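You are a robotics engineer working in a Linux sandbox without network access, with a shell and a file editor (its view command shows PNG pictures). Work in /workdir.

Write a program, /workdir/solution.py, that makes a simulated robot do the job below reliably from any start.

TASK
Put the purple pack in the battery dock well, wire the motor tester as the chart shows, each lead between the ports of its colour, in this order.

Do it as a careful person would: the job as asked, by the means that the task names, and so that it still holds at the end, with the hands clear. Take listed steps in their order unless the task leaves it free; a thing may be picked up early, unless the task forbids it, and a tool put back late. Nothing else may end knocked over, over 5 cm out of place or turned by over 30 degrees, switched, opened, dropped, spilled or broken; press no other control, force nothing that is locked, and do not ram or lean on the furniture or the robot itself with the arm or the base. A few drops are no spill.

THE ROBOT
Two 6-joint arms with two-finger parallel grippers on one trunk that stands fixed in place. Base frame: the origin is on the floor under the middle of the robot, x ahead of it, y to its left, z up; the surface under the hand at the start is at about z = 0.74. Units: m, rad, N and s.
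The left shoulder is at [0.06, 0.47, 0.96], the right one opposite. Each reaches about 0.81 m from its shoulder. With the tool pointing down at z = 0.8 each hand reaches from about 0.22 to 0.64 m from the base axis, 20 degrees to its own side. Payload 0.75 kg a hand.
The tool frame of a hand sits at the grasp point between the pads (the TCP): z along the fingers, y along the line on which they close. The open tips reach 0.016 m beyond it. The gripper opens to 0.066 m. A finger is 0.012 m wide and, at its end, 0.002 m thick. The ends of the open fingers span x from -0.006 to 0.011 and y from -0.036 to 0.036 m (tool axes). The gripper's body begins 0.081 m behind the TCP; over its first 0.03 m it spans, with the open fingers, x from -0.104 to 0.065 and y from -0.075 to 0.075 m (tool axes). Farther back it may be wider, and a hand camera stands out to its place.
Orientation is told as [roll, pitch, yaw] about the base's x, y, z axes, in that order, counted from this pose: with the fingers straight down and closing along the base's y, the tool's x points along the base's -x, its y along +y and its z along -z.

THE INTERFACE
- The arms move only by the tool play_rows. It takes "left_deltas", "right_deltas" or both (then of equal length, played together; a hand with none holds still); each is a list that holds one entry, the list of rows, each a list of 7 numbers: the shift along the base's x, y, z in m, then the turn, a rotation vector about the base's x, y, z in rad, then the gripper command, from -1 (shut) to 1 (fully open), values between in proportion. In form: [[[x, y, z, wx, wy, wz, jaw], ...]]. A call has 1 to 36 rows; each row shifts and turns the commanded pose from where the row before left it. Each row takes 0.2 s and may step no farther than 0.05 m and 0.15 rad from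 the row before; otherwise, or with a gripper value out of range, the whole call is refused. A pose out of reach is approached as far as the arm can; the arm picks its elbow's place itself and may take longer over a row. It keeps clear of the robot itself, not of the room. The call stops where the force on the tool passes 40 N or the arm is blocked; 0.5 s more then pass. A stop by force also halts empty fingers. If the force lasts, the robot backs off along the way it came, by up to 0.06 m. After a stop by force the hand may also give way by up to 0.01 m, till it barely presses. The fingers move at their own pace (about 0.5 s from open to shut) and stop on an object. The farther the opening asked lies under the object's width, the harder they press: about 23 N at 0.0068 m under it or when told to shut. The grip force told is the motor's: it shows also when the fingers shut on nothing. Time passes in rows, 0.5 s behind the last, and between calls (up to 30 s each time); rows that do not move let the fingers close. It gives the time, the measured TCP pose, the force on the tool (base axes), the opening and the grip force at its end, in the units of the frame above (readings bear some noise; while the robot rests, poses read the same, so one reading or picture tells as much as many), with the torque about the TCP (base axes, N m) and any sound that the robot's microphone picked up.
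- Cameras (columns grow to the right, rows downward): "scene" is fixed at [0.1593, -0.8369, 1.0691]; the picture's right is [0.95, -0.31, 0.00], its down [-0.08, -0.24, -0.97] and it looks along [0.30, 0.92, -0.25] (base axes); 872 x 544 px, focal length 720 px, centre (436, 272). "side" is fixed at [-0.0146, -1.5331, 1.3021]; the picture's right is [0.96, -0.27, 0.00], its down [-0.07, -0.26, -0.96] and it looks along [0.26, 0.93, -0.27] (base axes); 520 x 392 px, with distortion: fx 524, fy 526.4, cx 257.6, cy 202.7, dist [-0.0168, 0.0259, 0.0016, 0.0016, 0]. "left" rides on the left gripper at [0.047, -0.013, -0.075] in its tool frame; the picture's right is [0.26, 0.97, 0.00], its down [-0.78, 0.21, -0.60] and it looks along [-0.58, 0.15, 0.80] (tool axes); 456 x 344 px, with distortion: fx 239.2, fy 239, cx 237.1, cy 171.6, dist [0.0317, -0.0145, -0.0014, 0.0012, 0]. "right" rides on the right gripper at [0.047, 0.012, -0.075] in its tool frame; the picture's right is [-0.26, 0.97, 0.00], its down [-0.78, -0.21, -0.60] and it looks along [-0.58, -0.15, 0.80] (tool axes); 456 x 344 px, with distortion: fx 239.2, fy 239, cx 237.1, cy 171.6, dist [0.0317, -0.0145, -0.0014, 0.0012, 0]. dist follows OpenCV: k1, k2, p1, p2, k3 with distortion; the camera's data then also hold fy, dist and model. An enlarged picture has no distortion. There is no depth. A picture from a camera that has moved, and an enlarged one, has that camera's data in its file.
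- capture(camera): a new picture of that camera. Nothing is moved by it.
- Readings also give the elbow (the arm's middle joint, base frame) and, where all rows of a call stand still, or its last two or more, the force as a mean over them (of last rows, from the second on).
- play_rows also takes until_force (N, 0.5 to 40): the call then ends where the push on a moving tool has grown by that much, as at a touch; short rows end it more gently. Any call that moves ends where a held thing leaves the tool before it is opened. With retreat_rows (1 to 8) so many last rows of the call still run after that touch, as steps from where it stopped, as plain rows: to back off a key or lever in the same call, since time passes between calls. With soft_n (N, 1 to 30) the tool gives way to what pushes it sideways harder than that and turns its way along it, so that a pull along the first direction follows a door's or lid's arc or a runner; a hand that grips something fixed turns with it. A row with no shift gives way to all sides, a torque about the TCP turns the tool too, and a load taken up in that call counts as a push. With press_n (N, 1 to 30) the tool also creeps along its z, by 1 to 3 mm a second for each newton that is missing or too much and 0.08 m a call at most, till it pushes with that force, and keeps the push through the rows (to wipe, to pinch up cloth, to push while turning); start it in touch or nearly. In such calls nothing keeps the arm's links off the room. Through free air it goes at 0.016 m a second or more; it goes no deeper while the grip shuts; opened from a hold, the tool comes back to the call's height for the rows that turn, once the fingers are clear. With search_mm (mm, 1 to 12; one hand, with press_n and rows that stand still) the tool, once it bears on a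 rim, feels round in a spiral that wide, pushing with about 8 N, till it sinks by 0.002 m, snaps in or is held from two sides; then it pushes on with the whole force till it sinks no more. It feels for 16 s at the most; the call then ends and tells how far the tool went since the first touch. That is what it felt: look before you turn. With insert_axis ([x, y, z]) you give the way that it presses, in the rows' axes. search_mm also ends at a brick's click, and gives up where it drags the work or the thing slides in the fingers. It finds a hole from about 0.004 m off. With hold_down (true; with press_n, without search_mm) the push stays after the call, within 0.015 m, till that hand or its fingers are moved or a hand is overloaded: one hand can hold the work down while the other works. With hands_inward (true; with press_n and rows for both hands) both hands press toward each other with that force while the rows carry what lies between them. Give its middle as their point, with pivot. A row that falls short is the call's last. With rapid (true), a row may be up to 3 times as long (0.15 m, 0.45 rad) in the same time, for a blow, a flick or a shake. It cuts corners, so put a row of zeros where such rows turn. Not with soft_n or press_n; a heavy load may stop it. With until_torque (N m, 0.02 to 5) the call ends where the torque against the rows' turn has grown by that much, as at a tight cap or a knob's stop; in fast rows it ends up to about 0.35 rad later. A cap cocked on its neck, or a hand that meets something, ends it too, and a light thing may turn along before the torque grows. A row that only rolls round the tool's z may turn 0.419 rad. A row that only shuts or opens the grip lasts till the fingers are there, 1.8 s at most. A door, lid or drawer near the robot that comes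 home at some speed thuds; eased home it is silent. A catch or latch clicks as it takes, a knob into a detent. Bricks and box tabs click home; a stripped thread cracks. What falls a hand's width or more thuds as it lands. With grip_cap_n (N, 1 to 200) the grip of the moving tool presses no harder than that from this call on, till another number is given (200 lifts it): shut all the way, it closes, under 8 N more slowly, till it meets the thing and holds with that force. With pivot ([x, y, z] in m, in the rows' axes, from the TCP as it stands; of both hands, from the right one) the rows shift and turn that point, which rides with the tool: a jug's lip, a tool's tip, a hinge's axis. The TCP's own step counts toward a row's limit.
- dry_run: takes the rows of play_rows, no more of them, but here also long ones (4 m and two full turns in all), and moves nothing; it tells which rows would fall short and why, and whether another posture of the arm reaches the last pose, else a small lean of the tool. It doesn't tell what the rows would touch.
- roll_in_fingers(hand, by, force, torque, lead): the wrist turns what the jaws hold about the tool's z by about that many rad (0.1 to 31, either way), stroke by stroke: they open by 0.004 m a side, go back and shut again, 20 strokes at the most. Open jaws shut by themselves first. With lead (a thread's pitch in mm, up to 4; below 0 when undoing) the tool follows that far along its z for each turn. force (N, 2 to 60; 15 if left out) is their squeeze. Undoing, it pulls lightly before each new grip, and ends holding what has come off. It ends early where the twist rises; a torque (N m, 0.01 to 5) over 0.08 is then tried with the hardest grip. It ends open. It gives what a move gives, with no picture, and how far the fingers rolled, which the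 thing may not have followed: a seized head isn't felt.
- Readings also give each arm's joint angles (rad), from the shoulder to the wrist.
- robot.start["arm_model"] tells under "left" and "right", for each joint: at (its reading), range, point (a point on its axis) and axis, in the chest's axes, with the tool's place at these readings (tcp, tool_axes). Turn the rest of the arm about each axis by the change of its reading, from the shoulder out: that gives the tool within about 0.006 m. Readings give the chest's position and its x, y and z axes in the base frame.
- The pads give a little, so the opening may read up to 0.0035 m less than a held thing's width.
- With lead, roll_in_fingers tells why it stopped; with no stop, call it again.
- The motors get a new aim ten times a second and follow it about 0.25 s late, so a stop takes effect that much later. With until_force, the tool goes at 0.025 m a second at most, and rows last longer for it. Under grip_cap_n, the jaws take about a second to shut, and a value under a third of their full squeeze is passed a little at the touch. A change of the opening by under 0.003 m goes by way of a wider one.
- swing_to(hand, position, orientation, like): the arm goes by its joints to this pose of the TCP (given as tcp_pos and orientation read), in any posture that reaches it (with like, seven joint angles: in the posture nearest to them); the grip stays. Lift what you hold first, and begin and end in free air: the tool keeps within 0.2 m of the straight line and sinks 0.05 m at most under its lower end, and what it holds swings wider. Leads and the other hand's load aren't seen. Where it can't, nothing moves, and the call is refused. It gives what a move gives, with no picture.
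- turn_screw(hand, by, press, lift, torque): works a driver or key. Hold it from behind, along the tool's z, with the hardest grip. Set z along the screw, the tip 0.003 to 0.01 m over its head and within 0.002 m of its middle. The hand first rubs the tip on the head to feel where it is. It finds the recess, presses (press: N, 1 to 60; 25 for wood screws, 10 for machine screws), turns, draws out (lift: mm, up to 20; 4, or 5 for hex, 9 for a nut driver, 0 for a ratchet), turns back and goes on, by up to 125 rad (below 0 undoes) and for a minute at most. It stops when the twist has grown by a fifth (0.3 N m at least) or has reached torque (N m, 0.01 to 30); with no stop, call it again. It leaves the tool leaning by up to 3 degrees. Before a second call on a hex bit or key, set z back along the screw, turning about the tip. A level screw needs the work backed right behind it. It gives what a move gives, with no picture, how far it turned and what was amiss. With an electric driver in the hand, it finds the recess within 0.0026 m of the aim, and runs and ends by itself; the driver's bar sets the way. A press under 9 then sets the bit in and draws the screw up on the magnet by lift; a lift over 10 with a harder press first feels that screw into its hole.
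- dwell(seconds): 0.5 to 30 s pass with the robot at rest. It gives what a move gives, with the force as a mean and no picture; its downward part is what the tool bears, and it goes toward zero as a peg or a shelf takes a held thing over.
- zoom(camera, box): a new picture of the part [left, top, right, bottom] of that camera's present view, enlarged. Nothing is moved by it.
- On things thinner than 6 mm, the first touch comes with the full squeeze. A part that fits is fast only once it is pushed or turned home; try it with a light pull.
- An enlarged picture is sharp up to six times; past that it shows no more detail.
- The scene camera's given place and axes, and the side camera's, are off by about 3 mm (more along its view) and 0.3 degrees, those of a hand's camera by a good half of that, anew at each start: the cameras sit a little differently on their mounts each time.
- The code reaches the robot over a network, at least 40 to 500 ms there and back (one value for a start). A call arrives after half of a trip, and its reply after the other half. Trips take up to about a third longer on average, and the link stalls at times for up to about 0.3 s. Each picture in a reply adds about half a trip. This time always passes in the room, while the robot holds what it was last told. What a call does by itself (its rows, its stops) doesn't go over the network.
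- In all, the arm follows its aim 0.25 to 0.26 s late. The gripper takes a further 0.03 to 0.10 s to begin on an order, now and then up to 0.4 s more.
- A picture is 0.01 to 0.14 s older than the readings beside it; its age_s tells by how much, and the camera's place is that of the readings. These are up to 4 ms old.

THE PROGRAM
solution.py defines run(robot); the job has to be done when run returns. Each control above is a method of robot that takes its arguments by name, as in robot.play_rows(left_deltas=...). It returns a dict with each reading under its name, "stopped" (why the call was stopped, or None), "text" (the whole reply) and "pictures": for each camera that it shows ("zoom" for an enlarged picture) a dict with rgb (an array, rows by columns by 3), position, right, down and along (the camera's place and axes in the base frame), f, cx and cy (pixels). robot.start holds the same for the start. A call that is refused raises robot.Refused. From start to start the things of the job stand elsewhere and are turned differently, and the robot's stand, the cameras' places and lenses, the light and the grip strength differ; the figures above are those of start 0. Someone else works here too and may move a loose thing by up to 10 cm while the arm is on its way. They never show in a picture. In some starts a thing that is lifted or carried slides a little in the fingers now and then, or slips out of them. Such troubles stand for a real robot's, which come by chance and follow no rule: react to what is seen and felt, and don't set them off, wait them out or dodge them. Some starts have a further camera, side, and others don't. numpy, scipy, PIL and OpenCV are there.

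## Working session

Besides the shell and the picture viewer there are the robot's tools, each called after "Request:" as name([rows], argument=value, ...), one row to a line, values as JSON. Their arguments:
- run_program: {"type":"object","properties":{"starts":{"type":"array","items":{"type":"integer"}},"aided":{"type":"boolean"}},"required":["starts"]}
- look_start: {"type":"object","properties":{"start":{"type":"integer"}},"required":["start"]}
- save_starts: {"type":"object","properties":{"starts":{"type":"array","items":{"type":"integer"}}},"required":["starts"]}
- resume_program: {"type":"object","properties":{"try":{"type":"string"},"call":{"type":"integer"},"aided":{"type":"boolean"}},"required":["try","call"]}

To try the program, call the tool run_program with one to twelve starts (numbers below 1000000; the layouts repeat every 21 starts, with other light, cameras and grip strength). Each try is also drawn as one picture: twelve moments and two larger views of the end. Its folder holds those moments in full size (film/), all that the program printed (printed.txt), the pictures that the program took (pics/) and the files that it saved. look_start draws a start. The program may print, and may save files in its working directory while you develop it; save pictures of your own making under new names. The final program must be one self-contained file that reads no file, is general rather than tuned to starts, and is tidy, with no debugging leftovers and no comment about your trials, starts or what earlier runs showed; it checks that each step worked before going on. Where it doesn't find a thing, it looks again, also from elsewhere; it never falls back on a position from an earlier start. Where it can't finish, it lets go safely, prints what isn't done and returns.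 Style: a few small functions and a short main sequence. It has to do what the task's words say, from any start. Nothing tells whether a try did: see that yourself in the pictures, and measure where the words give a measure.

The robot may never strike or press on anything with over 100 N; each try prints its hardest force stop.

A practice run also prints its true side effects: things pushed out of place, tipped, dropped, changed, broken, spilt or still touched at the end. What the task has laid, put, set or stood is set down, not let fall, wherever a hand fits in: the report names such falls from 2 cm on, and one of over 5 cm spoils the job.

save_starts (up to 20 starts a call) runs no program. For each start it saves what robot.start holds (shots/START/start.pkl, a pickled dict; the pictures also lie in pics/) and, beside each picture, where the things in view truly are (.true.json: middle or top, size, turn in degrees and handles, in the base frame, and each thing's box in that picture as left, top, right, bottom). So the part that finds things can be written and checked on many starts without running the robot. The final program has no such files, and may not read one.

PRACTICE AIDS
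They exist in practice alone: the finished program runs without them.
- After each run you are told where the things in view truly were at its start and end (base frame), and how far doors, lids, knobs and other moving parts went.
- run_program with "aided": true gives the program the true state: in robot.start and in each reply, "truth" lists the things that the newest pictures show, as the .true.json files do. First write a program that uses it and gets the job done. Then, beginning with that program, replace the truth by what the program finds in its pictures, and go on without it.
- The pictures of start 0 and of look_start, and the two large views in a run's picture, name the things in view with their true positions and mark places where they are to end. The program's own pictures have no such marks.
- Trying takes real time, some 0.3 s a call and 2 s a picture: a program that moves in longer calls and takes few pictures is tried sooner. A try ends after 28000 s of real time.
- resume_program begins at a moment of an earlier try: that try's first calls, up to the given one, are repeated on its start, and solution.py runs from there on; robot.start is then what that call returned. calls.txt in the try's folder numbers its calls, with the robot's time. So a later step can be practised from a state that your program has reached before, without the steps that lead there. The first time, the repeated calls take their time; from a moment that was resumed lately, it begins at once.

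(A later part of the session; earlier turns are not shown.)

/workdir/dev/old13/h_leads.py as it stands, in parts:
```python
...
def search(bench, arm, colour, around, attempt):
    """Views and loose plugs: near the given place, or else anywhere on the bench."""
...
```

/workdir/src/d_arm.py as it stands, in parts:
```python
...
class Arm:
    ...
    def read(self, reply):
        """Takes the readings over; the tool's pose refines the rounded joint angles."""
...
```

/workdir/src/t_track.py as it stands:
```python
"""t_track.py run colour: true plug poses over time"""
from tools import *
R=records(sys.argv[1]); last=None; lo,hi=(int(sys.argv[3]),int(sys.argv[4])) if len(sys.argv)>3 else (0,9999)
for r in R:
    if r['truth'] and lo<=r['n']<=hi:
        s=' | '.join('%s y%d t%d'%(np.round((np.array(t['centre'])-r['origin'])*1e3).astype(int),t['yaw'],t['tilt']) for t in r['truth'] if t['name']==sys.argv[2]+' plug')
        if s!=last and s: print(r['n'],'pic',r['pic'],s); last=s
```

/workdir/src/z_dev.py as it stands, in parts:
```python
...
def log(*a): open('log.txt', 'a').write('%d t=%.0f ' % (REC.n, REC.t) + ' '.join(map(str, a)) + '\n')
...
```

```bash
cd /workdir/src; cat > t_drift.py <<'E'
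from tools import *
import re, collections
D=collections.defaultdict(list)
for d in sorted(glob.glob('/workdir/runs/02[45]*')+glob.glob('/workdir/runs/030*')):
    L=open(d+'/log.txt').read().split('\n'); col=None; seq=None
    for i,l in enumerate(L):
        m=re.search(r'== PLUG (\w+) (\w+)',l)
        if m: col=m[1]+' '+m[2][0]
        m=re.search(r'look (\w+) .* (-?\d+)/(-?\d+)/(-?\d+) gap',l)
        if m: hand,head=m[1][0],int(m[2])
        m=re.search(r'IN HOLE \[(\S+) (\S+)',l)
        if m: seq=[]; d0=np.array([float(m[1]),float(m[2])])
        m=re.search(r'push (\S+) to .* off \[(\S+) (\S+) (\S+)\] F \[(\S+), (\S+), (\S+)\]',l)
        if m and seq is not None: seq.append([float(x) for x in m.groups()])
        if 'HOME' in l and seq:
            s=np.array(seq); D[col,hand].append([s[-2,0],*(s[-2,1:3]-d0),*s[-2,4:],*s[-1,1:4],head]); seq=None
for k,v in D.items():
    v=np.array(v); print(k,len(v),'mean',v.mean(0).round(1),'sd',v.std(0).round(1)[:9])
E
python3 t_drift.py; sed -n '/def follow/,/def move/p' d_arm.py | head -5
```

```text
('white t', 'l') 21 mean [ 8.3 -0.7  0.2  5.2 -1.5  9.8 -0.1 -0.1  0.  -0.1] sd [3.6 0.8 0.4 2.5 1.9 5.5 0.1 0.1 0.2]
('white m', 'l') 20 mean [ 8.5 -0.8  0.3  4.6 -1.1 10.2 -0.1 -0.2  0.  -9.4] sd [2.3 0.9 0.3 2.5 2.1 2.4 0.1 0.1 0.1]
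('orange m', 'l') 21 mean [ 9.3 -0.9 -0.1  4.8 -1.4 11.7 -0.  -0.2 -0.1  1.7] sd [3.2 1.2 0.2 2.5 1.5 3.6 0.2 0.2 0.2]
('orange t', 'l') 20 mean [ 8.5 -0.6 -0.2  4.4 -1.8 10.5 -0.  -0.2 -0.   0.2] sd [2.7 0.8 0.3 3.1 1.9 2.8 0.2 0.2 0.1]
('yellow m', 'l') 23 mean [ 9.5 -0.6 -0.   4.1 -1.  12.8 -0.1 -0.2  0.1  1.8] sd [3.5 0.8 0.3 2.8 1.4 4.4 0.1 0.2 0.4]
('yellow t', 'l') 19 mean [ 7.7 -0.7 -0.   4.  -1.  10.  -0.1 -0.1 -0.  -0.1] sd [2.5 0.9 0.2 2.6 1.7 1.9 0.1 0.2 0.1]
('blue m', 'l') 19 mean [ 7.2 -0.4 -0.   4.1 -1.  10.2 -0.1 -0.1 -0.   3.7] sd [2.1 0.6 0.2 2.3 1.6 1.7 0.1 0.2 0.1]
('blue t', 'l') 19 mean [ 7.7 -0.6  0.   4.4 -1.6 10.3 -0.  -0.2 -0.  -0.1] sd [1.6 0.6 0.3 2.3 1.9 1.9 0.1 0.2 0.1]
('red t', 'r') 18 mean [ 8.4 -2.2  0.2  4.8  1.1 10.8  0.1  0.   0.1  1.1] sd [3.8 3.3 0.9 2.6 2.2 5.2 0.3 0.2 0.3]
('red p', 'r') 19 mean [ 7.3 -1.2 -0.   2.9  0.4  9.9 -0.   0.1  0.   0.3] sd [1.6 0.7 0.5 2.3 1.6 1.9 0.1 0.3 0.2]
('black t', 'r') 14 mean [ 7.2 -1.  -0.   5.2  2.5 10.1  0.   0.1  0.  -0.1] sd [2.9 1.3 0.2 1.7 1.7 2.9 0.1 0.2 0.1]
('black p', 'r') 14 mean [ 7.4 -0.9 -0.1  4.6  1.4  9.5  0.   0.1 -0.  -0.1] sd [1.9 0.9 0.4 2.5 1.7 1.6 0.1 0.3 0.2]
('black t', 'l') 5 mean [ 9.5 -0.7 -0.1  5.3 -2.7 12.6 -0.  -0.   0.3 -0.4] sd [3.9 0.5 0.2 1.9 0.9 6.2 0.1 0.1 0.3]
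('black p', 'l') 4 mean [ 6.4 -1.2  0.6  1.   1.8  9.2  0.1  0.1  0.2 -5.2] sd [1.1 0.7 0.6 2.1 1.7 0.9 0.1 0.3 0. ]
('red t', 'l') 1 mean [ 7.  -0.4  0.   7.8 -3.7  8.6  0.1  0.2  0.1  0. ] sd [0. 0. 0. 0. 0. 0. 0. 0. 0.]
('red p', 'l') 1 mean [ 7.  -0.6 -0.6  0.   1.7 10.3  0.2  1.   0.1  1. ] sd [0. 0. 0. 0. 0. 0. 0. 0. 0.]
    def follow(self, path, at=PAD, push=None):
        """Leads the joints by their sag and friction, and by what a downward push (N) takes.

        In free air, with no push given, it learns how far each joint trails either way.
        """
```

```bash
cd /workdir/src; awk '$1>=194 && $1<=470' ../runs/030_start59/log.txt | grep -v "nudge\|shift\|push\|inf False\| look " | cut -c1-190 | head -130
```

```text
194 t=330 == PLUG orange motor cpu 84
194 t=330   found [-86.9 325.5 6.9] az77 dip-3 s0.59 err [0.2 1.8 0.9] 4d | [-140.6 104.9 6.5] az-104 dip-3 s0.57 err [-0.6 -1.5 0.5] 3d | [-130.1 144.6 4.5] az72 dip2 s0.12 err [9.9 38.2 -1
194 t=330   grasp plan left 1.3 [-87.1 325.4 8.9] -103/-3/10 slant 90
194 t=330   grasp plan right 5.1 [-87.2 325.0 10.1] -99/-23/11 slant 70
194 t=330   grasp plan left 1.2 [-140.5 105.3 8.0] 76/-23/0 slant 70
194 t=330   grasp plan right 1.2 [-140.5 105.1 7.7] 76/-13/0 slant 80
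194 t=330  chosen left [-140.6 104.9 6.5]
194 t=330   grasp plan left 1.2 [-140.5 105.3 8.0] 76/-23/0 slant 70
196 t=337   found [-142.7 107.3 12.6] az-94 dip20 s0.56 err [-2.7 0.9 6.6] 22d | [-125.9 159.4 4.9] az-111 dip-0 s0.18
196 t=337   grasp plan left 1.2 [-140.5 105.3 8.0] 76/-23/0 slant 70
198 t=340   found [-139.4 106.2 4.5] az-103 dip-2 s0.61 err [0.6 -0.2 -1.5] 2d
198 t=340   fit [-139.7 106.1 5.9] az-103 dip-1 s0.47 err [0.3 -0.3 -0.1] 1d
198 t=340   grasp plan left 1.3 [-139.6 106.5 7.9] 77/-21/0 slant 70
200 t=344   found [-140.5 107.6 6.9] az-105 dip-3 s0.61 err [-0.5 1.2 0.9] 4d
200 t=344   fit [-139.6 106.0 5.7] az-103 dip-0 s0.53 err [0.3 -0.3 -0.3] 0d
200 t=344   grasp plan left 1.4 [-139.5 106.5 7.8] 77/-20/0 slant 70
205 t=352    grip 0 gap 9.9 [-139.3 106.9 7.9]
207 t=354   held [4.1 -0.1 12.6] slant 71 yaw -0.5 s0.51 tip err [-0.4 -0.1 -0.7] true slant 71
207 t=354   plan_pivot 0.0 [-75.4 295.0 29.0] 0/5/0
213 t=362    grip 0 gap 10.5 [-77.5 293.9 49.3]
221 t=369    grip 0 gap 10.1 [-78.5 293.2 23.4]
223 t=371   held [4.3 0.0 11.3] slant 51 yaw 0.0 s0.50 tip err [-0.0 -0.0 0.1] true slant 50
230 t=385   held [4.3 -0.4 11.6] slant 50 yaw 0.2 s0.51 tip err [-0.6 0.1 -0.0] true slant 50
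232 t=387   held [4.1 0.2 11.7] slant 51 yaw 0.3 s0.45 tip err [-0.2 0.2 0.0] true slant 50
238 t=393   IN HOLE [0.0 0.3 -4.0]
244 t=399    ! {'heard': 'snap'}
246 t=400   HOME [-0.5 0.1 0.6]
247 t=401    grip 19 gap 19.2 [15.6 282.7 49.8]
248 t=403 == PLUG orange tester cpu 98
252 t=412   found [-48.5 342.4 40.3] az-36 dip78 s0.36 err [-17.7 12.6 27.0] 78d | [82.4 320.2 19.0] az159 dip6 s0.27 | [54.4 321.1 37.7] az166 dip-23 s0.19
252 t=412   grasp plan left 0.1 [-48.5 342.4 40.3] 25/53/-15 slant 46
252 t=412   grasp plan right 0.1 [-48.5 342.4 40.3] 66/45/-17 slant 46
252 t=412   grasp plan left 3.4 [82.1 320.9 20.0] -10/24/-33 slant 110
252 t=412  chosen left [-48.5 342.4 40.3]
252 t=412   grasp plan left 0.1 [-48.5 342.4 40.3] 25/53/-15 slant 46
254 t=417   found [-50.5 343.2 43.7] az-26 dip78 s0.33 err [-19.6 13.4 30.4] 76d
254 t=417   fit [-45.8 339.9 41.5] az-30 dip77 s0.18 err [-14.9 10.1 28.2] 77d
254 t=417   grasp plan left 0.1 [-45.8 339.9 41.5] 27/55/-16 slant 46
256 t=420   found [-47.0 334.5 26.5] az24 dip66 s0.34 err [-16.1 4.7 13.2] 60d
256 t=420   fit [-45.2 337.2 41.0] az-25 dip77 s0.17 err [-14.4 7.4 27.7] 76d
256 t=420 ** SETBACK the plug's outline is unclear
256 t=420 == PLUG orange tester cpu 105
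260 t=434   found [-39.5 342.2 41.7] az-133 dip71 s0.35 err [-8.7 12.4 28.4] 90d | [57.8 239.1 12.3] az169 dip9 s0.27 | [113.7 264.9 11.9] az1 dip8 s0.27
260 t=434   grasp plan left 0.1 [-39.5 342.2 41.7] 47/21/0 slant 40
260 t=434   grasp plan right 1.2 [-40.4 341.6 42.3] 43/61/-7 slant 80
266 t=446   found [-40.0 336.5 25.7] az160 dip87 s0.39 err [-9.1 6.7 12.4] 73d | [95.6 265.6 6.6] az9 dip4 s0.20 | [64.4 312.9 31.4] az-21 dip56 s0.20
278 t=471   found 
289 t=496   found [97.8 309.9 14.3] az12 dip27 s0.24 | [69.8 299.3 43.8] az21 dip37 s0.23 | [-38.9 335.8 14.9] az176 dip-47 s0.17 err [-8.0 6.0 1.6] 108d
289 t=496   grasp plan left 1.7 [69.9 299.9 44.8] -149/20/25 slant 70
289 t=496  chosen left [-39.5 342.2 41.7]
289 t=496   grasp plan left 0.1 [-39.5 342.2 41.7] 47/21/0 slant 40
292 t=504   found [-38.4 342.4 38.9] az-6 dip71 s0.33 err [-7.5 12.6 25.6] 72d
292 t=504   fit [-37.2 343.9 40.1] az-5 dip74 s0.15 err [-6.3 14.1 26.7] 72d
292 t=504   grasp plan left 1.6 [-37.2 343.9 40.1] -20/55/5 slant 40
294 t=511   found [-38.7 335.0 28.4] az6 dip66 s0.23 err [-7.8 5.2 15.1] 67d
294 t=511 ** SETBACK the plug is not where it was
294 t=511 == PLUG orange tester cpu 120
298 t=522   found [-37.4 338.7 27.3] az-118 dip68 s0.33 err [-6.5 8.9 14.0] 94d | [105.6 240.3 9.0] az28 dip-10 s0.30 | [105.9 276.8 8.0] az-43 dip-17 s0.27
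298 t=522   grasp plan left 3.2 [-37.4 338.7 27.3] 17/32/-23 slant 46
304 t=534   found [-39.4 336.5 25.6] az178 dip86 s0.37 err [-8.5 6.7 12.3] 74d | [46.7 270.8 37.4] az-14 dip27 s0.21 err [30.6 -11.2 -11.1] 64d | [74.5 306.5 12.9] az-28 dip-5 s0.21
316 t=560   found [-39.2 337.1 16.3] az149 dip-43 s0.19 err [-8.3 7.3 2.9] 89d | [88.6 284.9 13.1] az-2 dip-3 s0.18 | [66.8 314.1 39.4] az-12 dip4 s0.17
327 t=584   found [-39.3 337.0 16.8] az149 dip-43 s0.19 err [-8.4 7.2 3.5] 88d | [100.6 285.1 4.8] az0 dip-4 s0.18 | [84.9 284.6 18.4] az-2 dip2 s0.17
327 t=584  chosen left [-37.4 338.7 27.3]
327 t=584   grasp plan left 3.2 [-37.4 338.7 27.3] 17/32/-23 slant 46
330 t=593   found [-37.4 338.5 27.5] az-116 dip69 s0.31 err [-6.5 8.7 14.2] 94d
330 t=593   fit [-34.7 338.3 27.1] az-106 dip75 s0.20 err [-3.8 8.5 13.8] 88d
330 t=593   grasp plan left 5.0 [-34.7 338.3 27.1] 8/41/-20 slant 46
332 t=598   found [-41.0 335.5 26.2] az63 dip80 s0.35 err [-10.1 5.7 12.9] 64d
332 t=598   fit [-34.4 338.2 26.4] az-104 dip74 s0.19 err [-3.5 8.4 13.1] 89d
332 t=598 ** SETBACK the plug's outline is unclear
332 t=598 == PLUG orange tester cpu 137
332 t=598 == PULL
339 t=609    grip 0 gap 10.2 [15.7 282.0 47.7]
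340 t=610    ! {'heard': 'pop'}
341 t=610   held [2.7 -0.0 11.3] slant 42 yaw -0.3 s0.46 tip err [4.2 0.6 0.2] true slant 53
348 t=624   held [2.4 -0.0 11.1] slant 42 yaw -0.1 s0.43 tip err [-0.1 0.6 -0.1] true slant 43
350 t=626   held [2.5 0.1 11.5] slant 42 yaw 0.2 s0.48 tip err [0.4 -0.4 -0.4] true slant 43
356 t=632   IN HOLE [-0.2 0.1 -4.5]
362 t=638    ! {'heard': 'snap'}
364 t=639   HOME [-1.5 -0.0 -0.2]
365 t=641    grip 19 gap 18.8 [14.2 283.4 48.0]
366 t=643 == PLUG orange tester cpu 140
370 t=652   found [-52.0 333.5 12.0] az-174 dip-9 s0.60 err [4.7 4.6 0.2] 120d | [88.0 318.6 19.4] az-6 dip29 s0.26 | [64.7 314.6 38.7] az163 dip0 s0.20
370 t=652   grasp plan left 1.8 [88.0 318.6 19.4] -168/-5/26 slant 52
376 t=664   found [-50.8 334.0 8.4] az180 dip-5 s0.58 err [5.9 5.1 -3.4] 113d | [-55.7 334.4 34.5] az-173 dip50 s0.55 err [1.0 5.5 22.7] 100d | [76.8 275.6 10.7] az27 dip1 s0.23
376 t=664   grasp plan left 0.2 [-55.7 334.4 34.5] 22/2/13 slant 40
376 t=664  chosen left [-55.7 334.4 34.5]
376 t=664   grasp plan left 0.2 [-55.7 334.4 34.5] 22/2/13 slant 40
378 t=668   found [-51.8 333.9 14.2] az-177 dip14 s0.54 err [4.9 5.0 2.4] 112d
378 t=668   fit [-50.2 333.6 12.3] az-179 dip10 s0.56 err [6.6 4.7 0.5] 111d
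378 t=668 ** SETBACK no pose to grasp from
378 t=668 == PLUG orange tester cpu 148
382 t=680   found [-51.6 333.9 12.0] az-175 dip-8 s0.60 err [5.2 5.0 0.2] 119d | [102.0 243.9 6.7] az21 dip-3 s0.31 | [60.4 307.8 40.2] az144 dip-2 s0.27
382 t=680   grasp plan left 3.0 [60.1 308.7 41.0] -14/32/-36 slant 130
388 t=692   found [-51.5 333.8 9.6] az-177 dip-3 s0.58 err [5.2 4.9 -2.1] 116d | [72.7 272.8 9.5] az23 dip6 s0.20 | [39.5 323.7 27.0] az124 dip86 s0.19
400 t=717   found [-51.5 333.8 14.3] az-174 dip-6 s0.55 err [5.3 4.8 2.5] 120d | [78.1 320.1 10.8] az139 dip4 s0.17 | [58.8 284.3 41.4] az0 dip15 s0.17
411 t=741   found [-51.0 334.0 13.6] az-173 dip-2 s0.55 err [5.7 5.1 1.8] 120d | [73.2 319.8 17.1] az138 dip9 s0.15
411 t=741  chosen left [60.4 307.8 40.2]
411 t=741   grasp plan left 3.0 [60.1 308.7 41.0] -14/32/-36 slant 130
414 t=750   found [85.9 297.4 4.8] az-33 dip2 s0.20 | [46.5 316.8 45.7] az136 dip40 s0.17
414 t=750 ** SETBACK the plug is not where it was
414 t=750 == PLUG orange tester cpu 161
418 t=758   found [50.1 230.7 14.5] az-8 dip8 s0.30 | [59.5 304.9 43.1] az-46 dip12 s0.24 | [39.2 243.5 31.1] az-38 dip42 s0.23
418 t=758   grasp plan left 0.8 [59.5 304.9 43.1] 153/-35/24 slant 40
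424 t=770   found [-53.5 334.0 27.1] az-171 dip42 s0.55 err [3.2 5.1 15.3] 106d | [61.1 311.5 34.5] az-22 dip64 s0.17 | [41.5 322.6 29.6] az129 dip75 s0.17
436 t=797   found [-51.1 334.4 14.4] az-177 dip-11 s0.47 err [5.6 5.4 2.6] 117d
447 t=820   found [-50.8 334.2 14.4] az-177 dip-10 s0.47 err [5.9 5.3 2.6] 117d
447 t=820  chosen left [59.5 304.9 43.1]
447 t=820   grasp plan left 0.8 [59.5 304.9 43.1] 153/-35/24 slant 40
450 t=831   found [40.5 319.4 34.3] az153 dip53 s0.21 | [56.1 308.2 42.3] az-41 dip-6 s0.13
450 t=831 ** SETBACK the plug is not where it was
450 t=831 == PLUG orange tester cpu 173
450 t=831 == PULL
456 t=844    grip 0 gap 10.0 [15.8 281.9 47.8]
459 t=847   held [3.1 0.0 11.3] slant 38 yaw -0.7 s0.45 tip err [5.2 0.3 0.4] true slant 51
460 t=849    ! {'stopped': 'stopped in row 4 (left hand): the force on the tool passed its limit at 40 N (the readings are from after the stop); the commanded pose is now the measured one'}
461 t=850 ** SETBACK stopped in row 4 (left hand): the force on the tool passed its limit at 40 N (the readings are from after the stop); the commanded pose is now the measured one
463 t=853   plan_release 0.5 [-195.2 132.5 13.2] 90/-37/0
464 t=855    ! {'stopped': 'stopped in row 8 (left hand): the held thing left the tool; the commanded pose is now the measured one'}
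465 t=856 ** SETBACK stopped in row 8 (left hand): the held thing left the tool; the commanded pose is now the measured one
466 t=857    grip 18 gap 18.0 [-32.4 253.5 75.9]
467 t=859 == PLUG orange motor cpu 175
```

```bash
cd /workdir/src; python3 t_track.py 030_59 orange 220 480 | cut -c1-90 | awk 'NR%3==1' | head -50
```

```text
220 pic 51 [-80 358   6] y-179 t90 | [-82 294  20] y90 t46
224 pic 52 [-132  347   73] y-8 t12 | [-176  303  222] y169 t51
227 pic 53 [-39 332  19] y-61 t52 | [-23 280 103] y90 t0
231 pic 55 [-31 335  14] y-65 t67 | [ 15 282  68] y90 t0
236 pic 56 [-31 335  14] y-63 t67 | [ 16 281  58] y90 t1
239 pic 56 [-31 335  14] y-53 t68 | [ 16 282  50] y91 t1
242 pic 56 [-31 335  14] y-44 t69 | [ 16 282  48] y91 t1
245 pic 56 [-31 334  12] y-14 t72 | [ 16 283  44] y92 t2
340 pic 97 [-26 334  14] y-60 t67 | [ 17 281  77] y90 t5
344 pic 98 [-63 331  14] y-66 t55 | [-25 282  99] y91 t1
349 pic 101 [-58 333  13] y-65 t65 | [ 14 281  67] y90 t1
352 pic 102 [-58 333  13] y-65 t66 | [ 16 280  62] y91 t1
355 pic 102 [-57 333  13] y-62 t67 | [ 16 282  55] y91 t1
358 pic 102 [-57 333  13] y-56 t67 | [ 16 282  50] y91 t1
361 pic 102 [-55 334  12] y-53 t78 | [ 17 283  48] y93 t2
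364 pic 102 [-55 333  11] y-31 t80 | [ 16 283  44] y93 t2
456 pic 143 [-54 333  11] y-15 t80 | [ 16 282  44] y94 t0
460 pic 144 [-54 333  11] y-1 t81 | [ 14 282  46] y90 t6
463 pic 144 [-54 333  11] y1 t82 | [ 13 282  47] y89 t8
479 pic 148 [-54 333  11] y-16 t82 | [ 16 282  48] y110 t1
```

```bash
cd /workdir/src; wc -l *.py; cat a_geo.py d_arm.py
```

```text
   112 a_geo.py
   235 b_bench.py
   327 c_plug.py
   234 d_arm.py
   198 e_plan.py
   130 f_job.py
   101 g_pack.py
   403 h_leads.py
  1740 lib.py
    19 see.py
    17 t_body.py
    18 t_drift.py
    13 t_fb.py
    11 t_feas.py
    19 t_find.py
    25 t_fric.py
    17 t_fric2.py
    13 t_held.py
     5 t_lag.py
     8 t_lag2.py
    12 t_pack.py
    10 t_piv.py
    27 t_piv2.py
    23 t_plan.py
    23 t_press.py
    11 t_quant.py
     5 t_quant2.py
    34 t_quant3.py
    30 t_seat.py
    29 t_shape.py
     6 t_tmp.py
     7 t_track.py
    21 t_white.py
    39 tools.py
    10 x1.py
     3 x2.py
    15 x3.py
     8 x4.py
     6 x5.py
     1 x6.py
     3 x7.py
    22 x8.py
   114 z_dev.py
  4104 total
"""Lays the battery pack in its dock and wires the motor tester.

Everything is worked out in the bench frame: its origin is the middle of the dock
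on the table, and its axes are those of the robot's base. The hand cameras are
located against a model of the bench, which also calibrates the arms as they go.
"""
import contextlib
import copy
import itertools
from dataclasses import dataclass, field

import cv2
import numpy as np
from scipy.spatial.transform import Rotation

MM = 1e-3
TABLE = 0.74
X, Y, UP = np.eye(3)


class Setback(Exception):
    """A step did not work; the caller may look again and retry."""


# ---------------------------------------------------------------- geometry

def mm(*values):
    return np.array(values, float) * MM


def ramp(x, low, high):
    return np.clip((x - low) / (high - low), 0, 1)


def unit(v):
    return v / (np.linalg.norm(v, axis=-1, keepdims=True) + 1e-12)


def rot(vector):
    return Rotation.from_rotvec(vector).as_matrix()


def rotvec(R):
    return Rotation.from_matrix(R).as_rotvec()


def angle(a, b):
    return np.arccos(np.clip(((a * b).sum() - 1) / 2, -1, 1))


def rot_y(a):
    c, s = np.cos(a), np.sin(a)
    return np.array([[c, 0, s], [0, 1.0, 0], [-s, 0, c]])


def rot_z(a):
    c, s = np.cos(a), np.sin(a)
    return np.array([[c, -s, 0], [s, c, 0], [0, 0, 1.0]])


FINGERS_DOWN = np.diag([-1.0, 1, -1])


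def tool(heading, lean, roll=0):
    """Tool axes, from degrees. The camera faces the heading; leaning points the fingers that way."""
    return Rotation.from_euler("xyz", [roll, -lean, heading], degrees=True).as_matrix() @ FINGERS_DOWN


def frame(axis, across):
    """Axes with z along `axis` and y as near to `across` as can be."""
    x = unit(np.cross(across, axis))
    return np.stack([x, np.cross(axis, x), axis], -1)


UPPER_ARM, FOREARM, HAND, KINK = 0.30594, 0.3, 0.1997, 0.1974


def shoulder(side):
    return np.array([0.06, -0.47 * side, 0.96])


def forward(q, side):
    """Tool pose in the base frame; side is -1 for the left arm and 1 for the right."""
    waist = rot_z(side * q[0])
    fore = waist @ rot_y(q[1] + q[2])
    R = fore @ rot_z(side * q[3]) @ rot_y(q[4]) @ rot_z(side * q[5])
    upper = (waist @ rot_y(q[1] + KINK))[:, 2]
    return shoulder(side) + UPPER_ARM * upper + FOREARM * fore[:, 2] + HAND * R[:, 2], R


def inverse(p, R, side):
    """Joint angles for the pose; what lies too far away is approached from the shoulder."""
    wrist = p - HAND * R[:, 2] - shoulder(side)
    d = np.clip(np.linalg.norm(wrist), 0.1, 0.6)
    azimuth, polar = np.arctan2(wrist[1], wrist[0]), np.arccos(unit(wrist)[2])
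    upper = polar - np.arccos((UPPER_ARM**2 + d * d - FOREARM**2) / (2 * UPPER_ARM * d))
    fore = polar + np.arccos((FOREARM**2 + d * d - UPPER_ARM**2) / (2 * FOREARM * d))
    W = (rot_z(azimuth) @ rot_y(fore)).T @ R
    return np.array([side * azimuth, upper - KINK, fore - upper + KINK, side * np.arctan2(W[1, 2], W[0, 2]),
                     np.arccos(np.clip(W[2, 2], -1, 1)), side * np.arctan2(W[2, 1], -W[2, 0])])


def difference(a, b):
    """The shift and turn that lead from pose b to pose a."""
    return np.r_[a[0] - b[0], rotvec(a[1] @ b[1].T)]


def jacobian(pose_of, x):
    here = pose_of(x)
    return np.array([difference(pose_of(x + step), here) for step in np.eye(len(x)) * 1e-6]).T / 1e-6


# ---------------------------------------------------------------- the arms

LOWEST = np.array([-3.0, -1.7, 0.42, -2.9, 0.17, -3.0])
HIGHEST = np.array([3.0, 1.2, 3.0, 2.9, 2.1, 3.0])
STIFFNESS = np.array([43, 265, 227, 10.4, 37.1, 10.4])
PAD = mm(3.5, 0, 10.4)
FULL_OPENING = 66 * MM
# A finger's cross sections, from its tip up: z, least x, greatest x and thickness.
FINGER = mm((16.5, -1.5, 8.5, 2), (-20, -22.5, 16, 19), (-38, -29, 26, 30), (-70, -27, 22, 40))


def sag(q):
    """By how much the joints hang below their command."""
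    hand, fore = (rot_y(q[1] + q[2]) @ rot_z(q[3]) @ rot_y(q[4]))[0, 2], np.sin(q[1] + q[2])
    return mm(0, -16 * np.sin(q[1] + KINK) - 11.5 * fore - hand, -9 * fore - 2 * hand, 0, 2 * np.cos(q[3]) * hand, 0)


def slack(load):
    """By how much friction makes the joints trail their command."""
    return mm(4.5, 6.4, 8, 3, 3.5, 5) + [0, 0.3, 0, 0, 0, 0] * np.abs(load)


def finger_sections(gap, side):
    return np.array([[(x, side * (gap / 2 + y), z) for x, y in ((x0, 0), (x1, 0), (x1, thick), (x0, thick))]
                     for z, x0, x1, thick in FINGER])


def mask_fingers(view, gap):
    for side in (-1, 1):
        sections = finger_sections(gap - 1.2 * MM, side)
        for pair in zip(sections, sections[1:]):
            hull = cv2.convexHull(np.int32(view.pixel(np.concatenate(pair))))
            cv2.fillConvexPoly(view.free, hull, 0)
            cv2.polylines(view.free, [hull], True, 0, 4)


class Arm:
    """One arm, moved in the bench frame.

    `errors` is estimated from the pictures: the six joints' offsets, the camera's shift
    and turn on its mount, and the base's place in the bench frame.
    """

    def __init__(self, robot, name, origin):
        self.robot, self.name, self.side = robot, name, -1 if name == "left" else 1
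        self.errors = np.r_[np.zeros(12), -origin]
        self.covariance = np.diag(np.repeat([0.01, 0.04, 0.0025, 0.003, 0.007], 3)**2)
        self.opening, self.held, self.parked = FULL_OPENING, None, False
        self.trail, self.heard, self.fixes = np.zeros((2, 6)), set(), 0
        self.lens = robot.start["pictures"][name]
        self.read(robot.start)
        self.last_seen = self.q
        self.take_command()

    def take_command(self):
        """Sets the commanded pose outright, as the rows only ever tell changes of it."""
        self.load = sag(self.q)
        self.command, self.ways = self.q + self.load, np.zeros(6)
        p, R = self.aim = self.nominal(self.command)
        angles = Rotation.from_matrix(R @ FINGERS_DOWN).as_euler("xyz")
        with contextlib.suppress(self.robot.Refused):
            self.read(self.robot.swing_to(hand=self.name, position=p.tolist(), orientation=angles.tolist(),
                                          like=np.insert(self.command, 2, 0).tolist()))

    def read(self, reply):
        """Takes the readings over; the tool's pose refines the rounded joint angles."""
        self.reply, self.gap = reply, reply[self.name + "_finger_gap"]
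        self.heard |= {word for word in ("snap", "pop") if word in str(reply.get("heard"))}
        q = np.delete(reply[self.name + "_joint angles"], 2)
        R = Rotation.from_euler("xyz", reply[self.name + "_orientation"]).as_matrix() @ FINGERS_DOWN
        weight = np.repeat([10, 2.5], 3)
        J = jacobian(self.nominal, q) * weight[:, None]
        miss = difference((np.array(reply[self.name + "_tcp_pos"]), R), self.nominal(q)) * weight
        self.q = q + np.linalg.solve(J.T @ J + np.eye(6), J.T @ miss)

    def nominal(self, q):
        return forward(q, self.side)

    def pose(self, at=PAD, q=None, errors=None):
        """Where the point `at` of the tool truly is, and the tool's axes."""
        errors = self.errors if errors is None else errors
        p, R = self.nominal((self.q if q is None else q) + errors[:6])
        return p + errors[12:] + R @ at, R

    def solve(self, p, R, at=PAD):
        q = inverse(p - R @ at - self.errors[12:], R, self.side)
        return np.clip(q - self.errors[:6], LOWEST, HIGHEST)

    def look(self, close=False, calibrate=True):
        """A picture from the hand's camera, placed in the bench frame; `close` enlarges the fingertips."""
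        size = np.array(self.lens["rgb"].shape[1::-1] * 2, float)
        box = size * ([0.25, 0.08, 0.75, 0.58] if close else [0, 0, 1, 1])
        view = View(self.robot.zoom(camera=self.name, box=box.tolist())["pictures"]["zoom"])
        told = view.within(*self.nominal(self.q))

        def camera(errors):
            p, R = self.pose(told.p + errors[6:9], errors=errors)
            return p, R @ rot(errors[9:12]) @ told.R

        view.p, view.R = camera(self.errors)
        mask_fingers(view.within(*self.pose(np.zeros(3))), self.gap)
        view.located = calibrate and self.calibrate(view, jacobian(camera, self.errors))
        view.p, view.R = camera(self.errors)
        view.hand, view.tool = self.name, self.pose(np.zeros(3))
        return view

    def calibrate(self, view, H):
        """One Kalman step on the errors, from where the bench appears in the view."""
        self.covariance[:6, :6] += np.eye(6) * 0.0012**2 * np.clip(np.abs(self.q - self.last_seen).max(), 0.1, 1)
        self.last_seen = self.q
        noise = np.diag(np.repeat([0.0003, 0.001], 3)**2)
        S = H @ self.covariance @ H.T + noise
        score, p, R, covariance = locate(view, BENCH, SOLIDS, 2 * S)
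        if score < (25 if self.fixes < 3 else 10):
            return False
        self.fixes += 1
        gain = self.covariance @ H.T @ np.linalg.inv(S)
        left = np.linalg.inv(np.linalg.inv(covariance + noise) + np.linalg.inv(S))
        self.errors = self.errors + gain @ difference((p, R), (view.p, view.R))
        self.covariance = self.covariance - gain @ (S - left) @ gain.T
        return True

    def send(self, commands, rest=0, **options):
        """Plays the joint commands as rows."""
        rows, jaw = [], float(2 * self.opening / FULL_OPENING - 1)
        for self.command in commands:
            step = difference(self.nominal(self.command), self.aim)
            count = int(max(np.linalg.norm(step[:3]) / 0.049, np.linalg.norm(step[3:]) / 0.149)) + 1
            step = np.round(step / count, 4)
            rows += [[*step.tolist(), jaw]] * count
            self.aim = self.aim[0] + count * step[:3], rot(count * step[3:]) @ self.aim[1]
        rows += [[0, 0, 0, 0, 0, 0, jaw]] * rest
        for first in range(0, len(rows), 36):
            self.read(self.robot.play_rows(**{self.name + "_deltas": [rows[first:first + 36]]}, **options))
            stop = self.reply["stopped"]
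            if stop:
                self.take_command()
                raise Setback(stop)

    def grip(self, opening, **options):
        self.opening = opening
        self.send([], 1, **options)

    def path(self, start, p, R, at, speed):
        """Joint angles that take the point `at` along a straight line, while the wrist turns joint by joint."""
        goal = self.solve(p, R, at)
        a, b = self.pose(at, start)[0], self.pose(at, goal)[0]
        n = int(max(np.linalg.norm(b - a) / 0.04, np.abs(goal - start).max() / 0.13) / speed) + 1
        path = []
        for t in np.r_[0.35, 1:n, n - 0.35, n] / n if n > 1 else [1]:
            between = start + (goal - start) * t
            q = self.solve(a + (b - a) * t, self.pose(at, between)[1], at)
            path.append(q if np.abs(q - between).max() < 0.7 else between)
        return path

    def follow(self, path, at=PAD, push=None):
        """Leads the joints by their sag and friction, and by what a downward push (N) takes.

        In free air, with no push given, it learns how far each joint trails either way.
        """
        lag, commands = self.command - path[0] - self.load, []
        for a, b in zip(path, path[1:]):
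            self.load, way = sag(b), np.sign(np.round(b - a, 5))
            if push:
                self.load = self.load - push * jacobian(lambda q: self.pose(at, q), b)[2] / STIFFNESS
            edges = self.trail + np.outer([-1, 1], slack(self.load))
            middle, band = edges.mean(0), (edges[1] - edges[0]) / 2
            lag = middle + np.where(way != 0, way * band, np.clip(lag - middle, -0.7 * band, 0.7 * band))
            self.ways = np.where(way != 0, way, self.ways)
            commands.append(b + self.load + lag)
        self.send(commands)
        if push is None:
            short, far = (path[-1] - self.q) * [1, 1, 1, 0, 0, 0], np.abs(path[-1] - path[0]).max() > 0.1
            gain = np.where(way == [[-1], [1]], 0.6, 0.4 * far * (way != 0))
            limit = 0.4 * slack(self.load) + 0.004
            self.trail = np.clip(self.trail + gain * short, -limit, limit)

    def move(self, *poses, at=PAD, speed=1.0):
        """Takes the point `at` of the tool through the poses."""
        path, self.parked = [self.q], False
        for p, R in poses:
            path += self.path(path[-1], p, R, at, speed)
        self.follow(path, at)
        if np.linalg.norm(difference(self.nominal(self.q), self.nominal(path[-1])) * np.repeat([1, 0.25], 3)) > 0.018:
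            self.take_command()

    def nudge(self, p, R, at=PAD, push=None):
        """A small step toward the pose. The big joints turn back only where that is worth their uncertain play."""
        weight, plans = np.array([1, 1, 0.6, 0.03, 0.03, 0.03]), []
        J = jacobian(lambda q: self.pose(at, q), self.q) * weight[:, None]
        miss = difference((p, R), self.pose(at)) * weight
        for moving in itertools.product((0, 1), (0, 1), (0, 1), [1], [1], [1]):
            step = np.linalg.solve((J * moving).T @ (J * moving) + np.eye(6) * 0.005**2, (J * moving).T @ miss)
            step *= np.abs(step) > 4e-4
            doubt = slack(self.load) * np.where(step * self.ways > 0, 0.04, 0.2) * (step != 0)
            plans.append((np.sum((J @ step - miss)**2) + np.sum((J * doubt)**2), step))
        self.follow([self.q, self.q + min(plans, key=lambda plan: plan[0])[1]], at, push)

    def settle(self, p, R, at=PAD, tolerance=MM, tries=4, push=None):
        for _ in range(tries):
            if np.linalg.norm((self.pose(at)[0] - p) * [1, 1, 0.6]) > tolerance:
                self.nudge(p, R, at, push)

    def shift(self, p, at):
        """Takes the point `at` to p and leaves the commanded orientation alone; exact while no joint turns back."""
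        self.send([inverse(self.aim[0] + p - self.pose(at)[0], self.aim[1], self.side)])

    def descend(self, p, R, at):
        """Comes down to the pose on a slope, along which each joint keeps turning one way."""
        outward = unit((p - self.errors[12:] - shoulder(self.side)) * [1, 1, 0])
        slope = [(p + (outward + self.side * np.cross(UP, outward)) * aside + UP * height, R)
                 for aside, height in mm((4.5, 11), (2.6, 6), (1.3, 3.5), (0.4, 1.5), (0, 0))]
        self.move(*slope[:2], at=at, speed=0.5)
        for point, _ in slope[2:]:
            self.shift(point, at)

    def back_off(self, distance):
        p, R = self.pose()
        self.move((p - R[:, 2] * distance, R), speed=0.5)

    def lift(self, height):
        p, R = self.pose()
        self.move((p + UP * height, R), speed=0.5)

    def touch_down(self):
        """Lowers the hand till something bears it."""
        for _ in range(45):
            p, R = self.pose()
            self.nudge(p - UP * 5 * MM, R, push=1)
            if self.pose()[0][2] > p[2] - MM:
                break
        self.nudge(*self.pose(), push=0)
```

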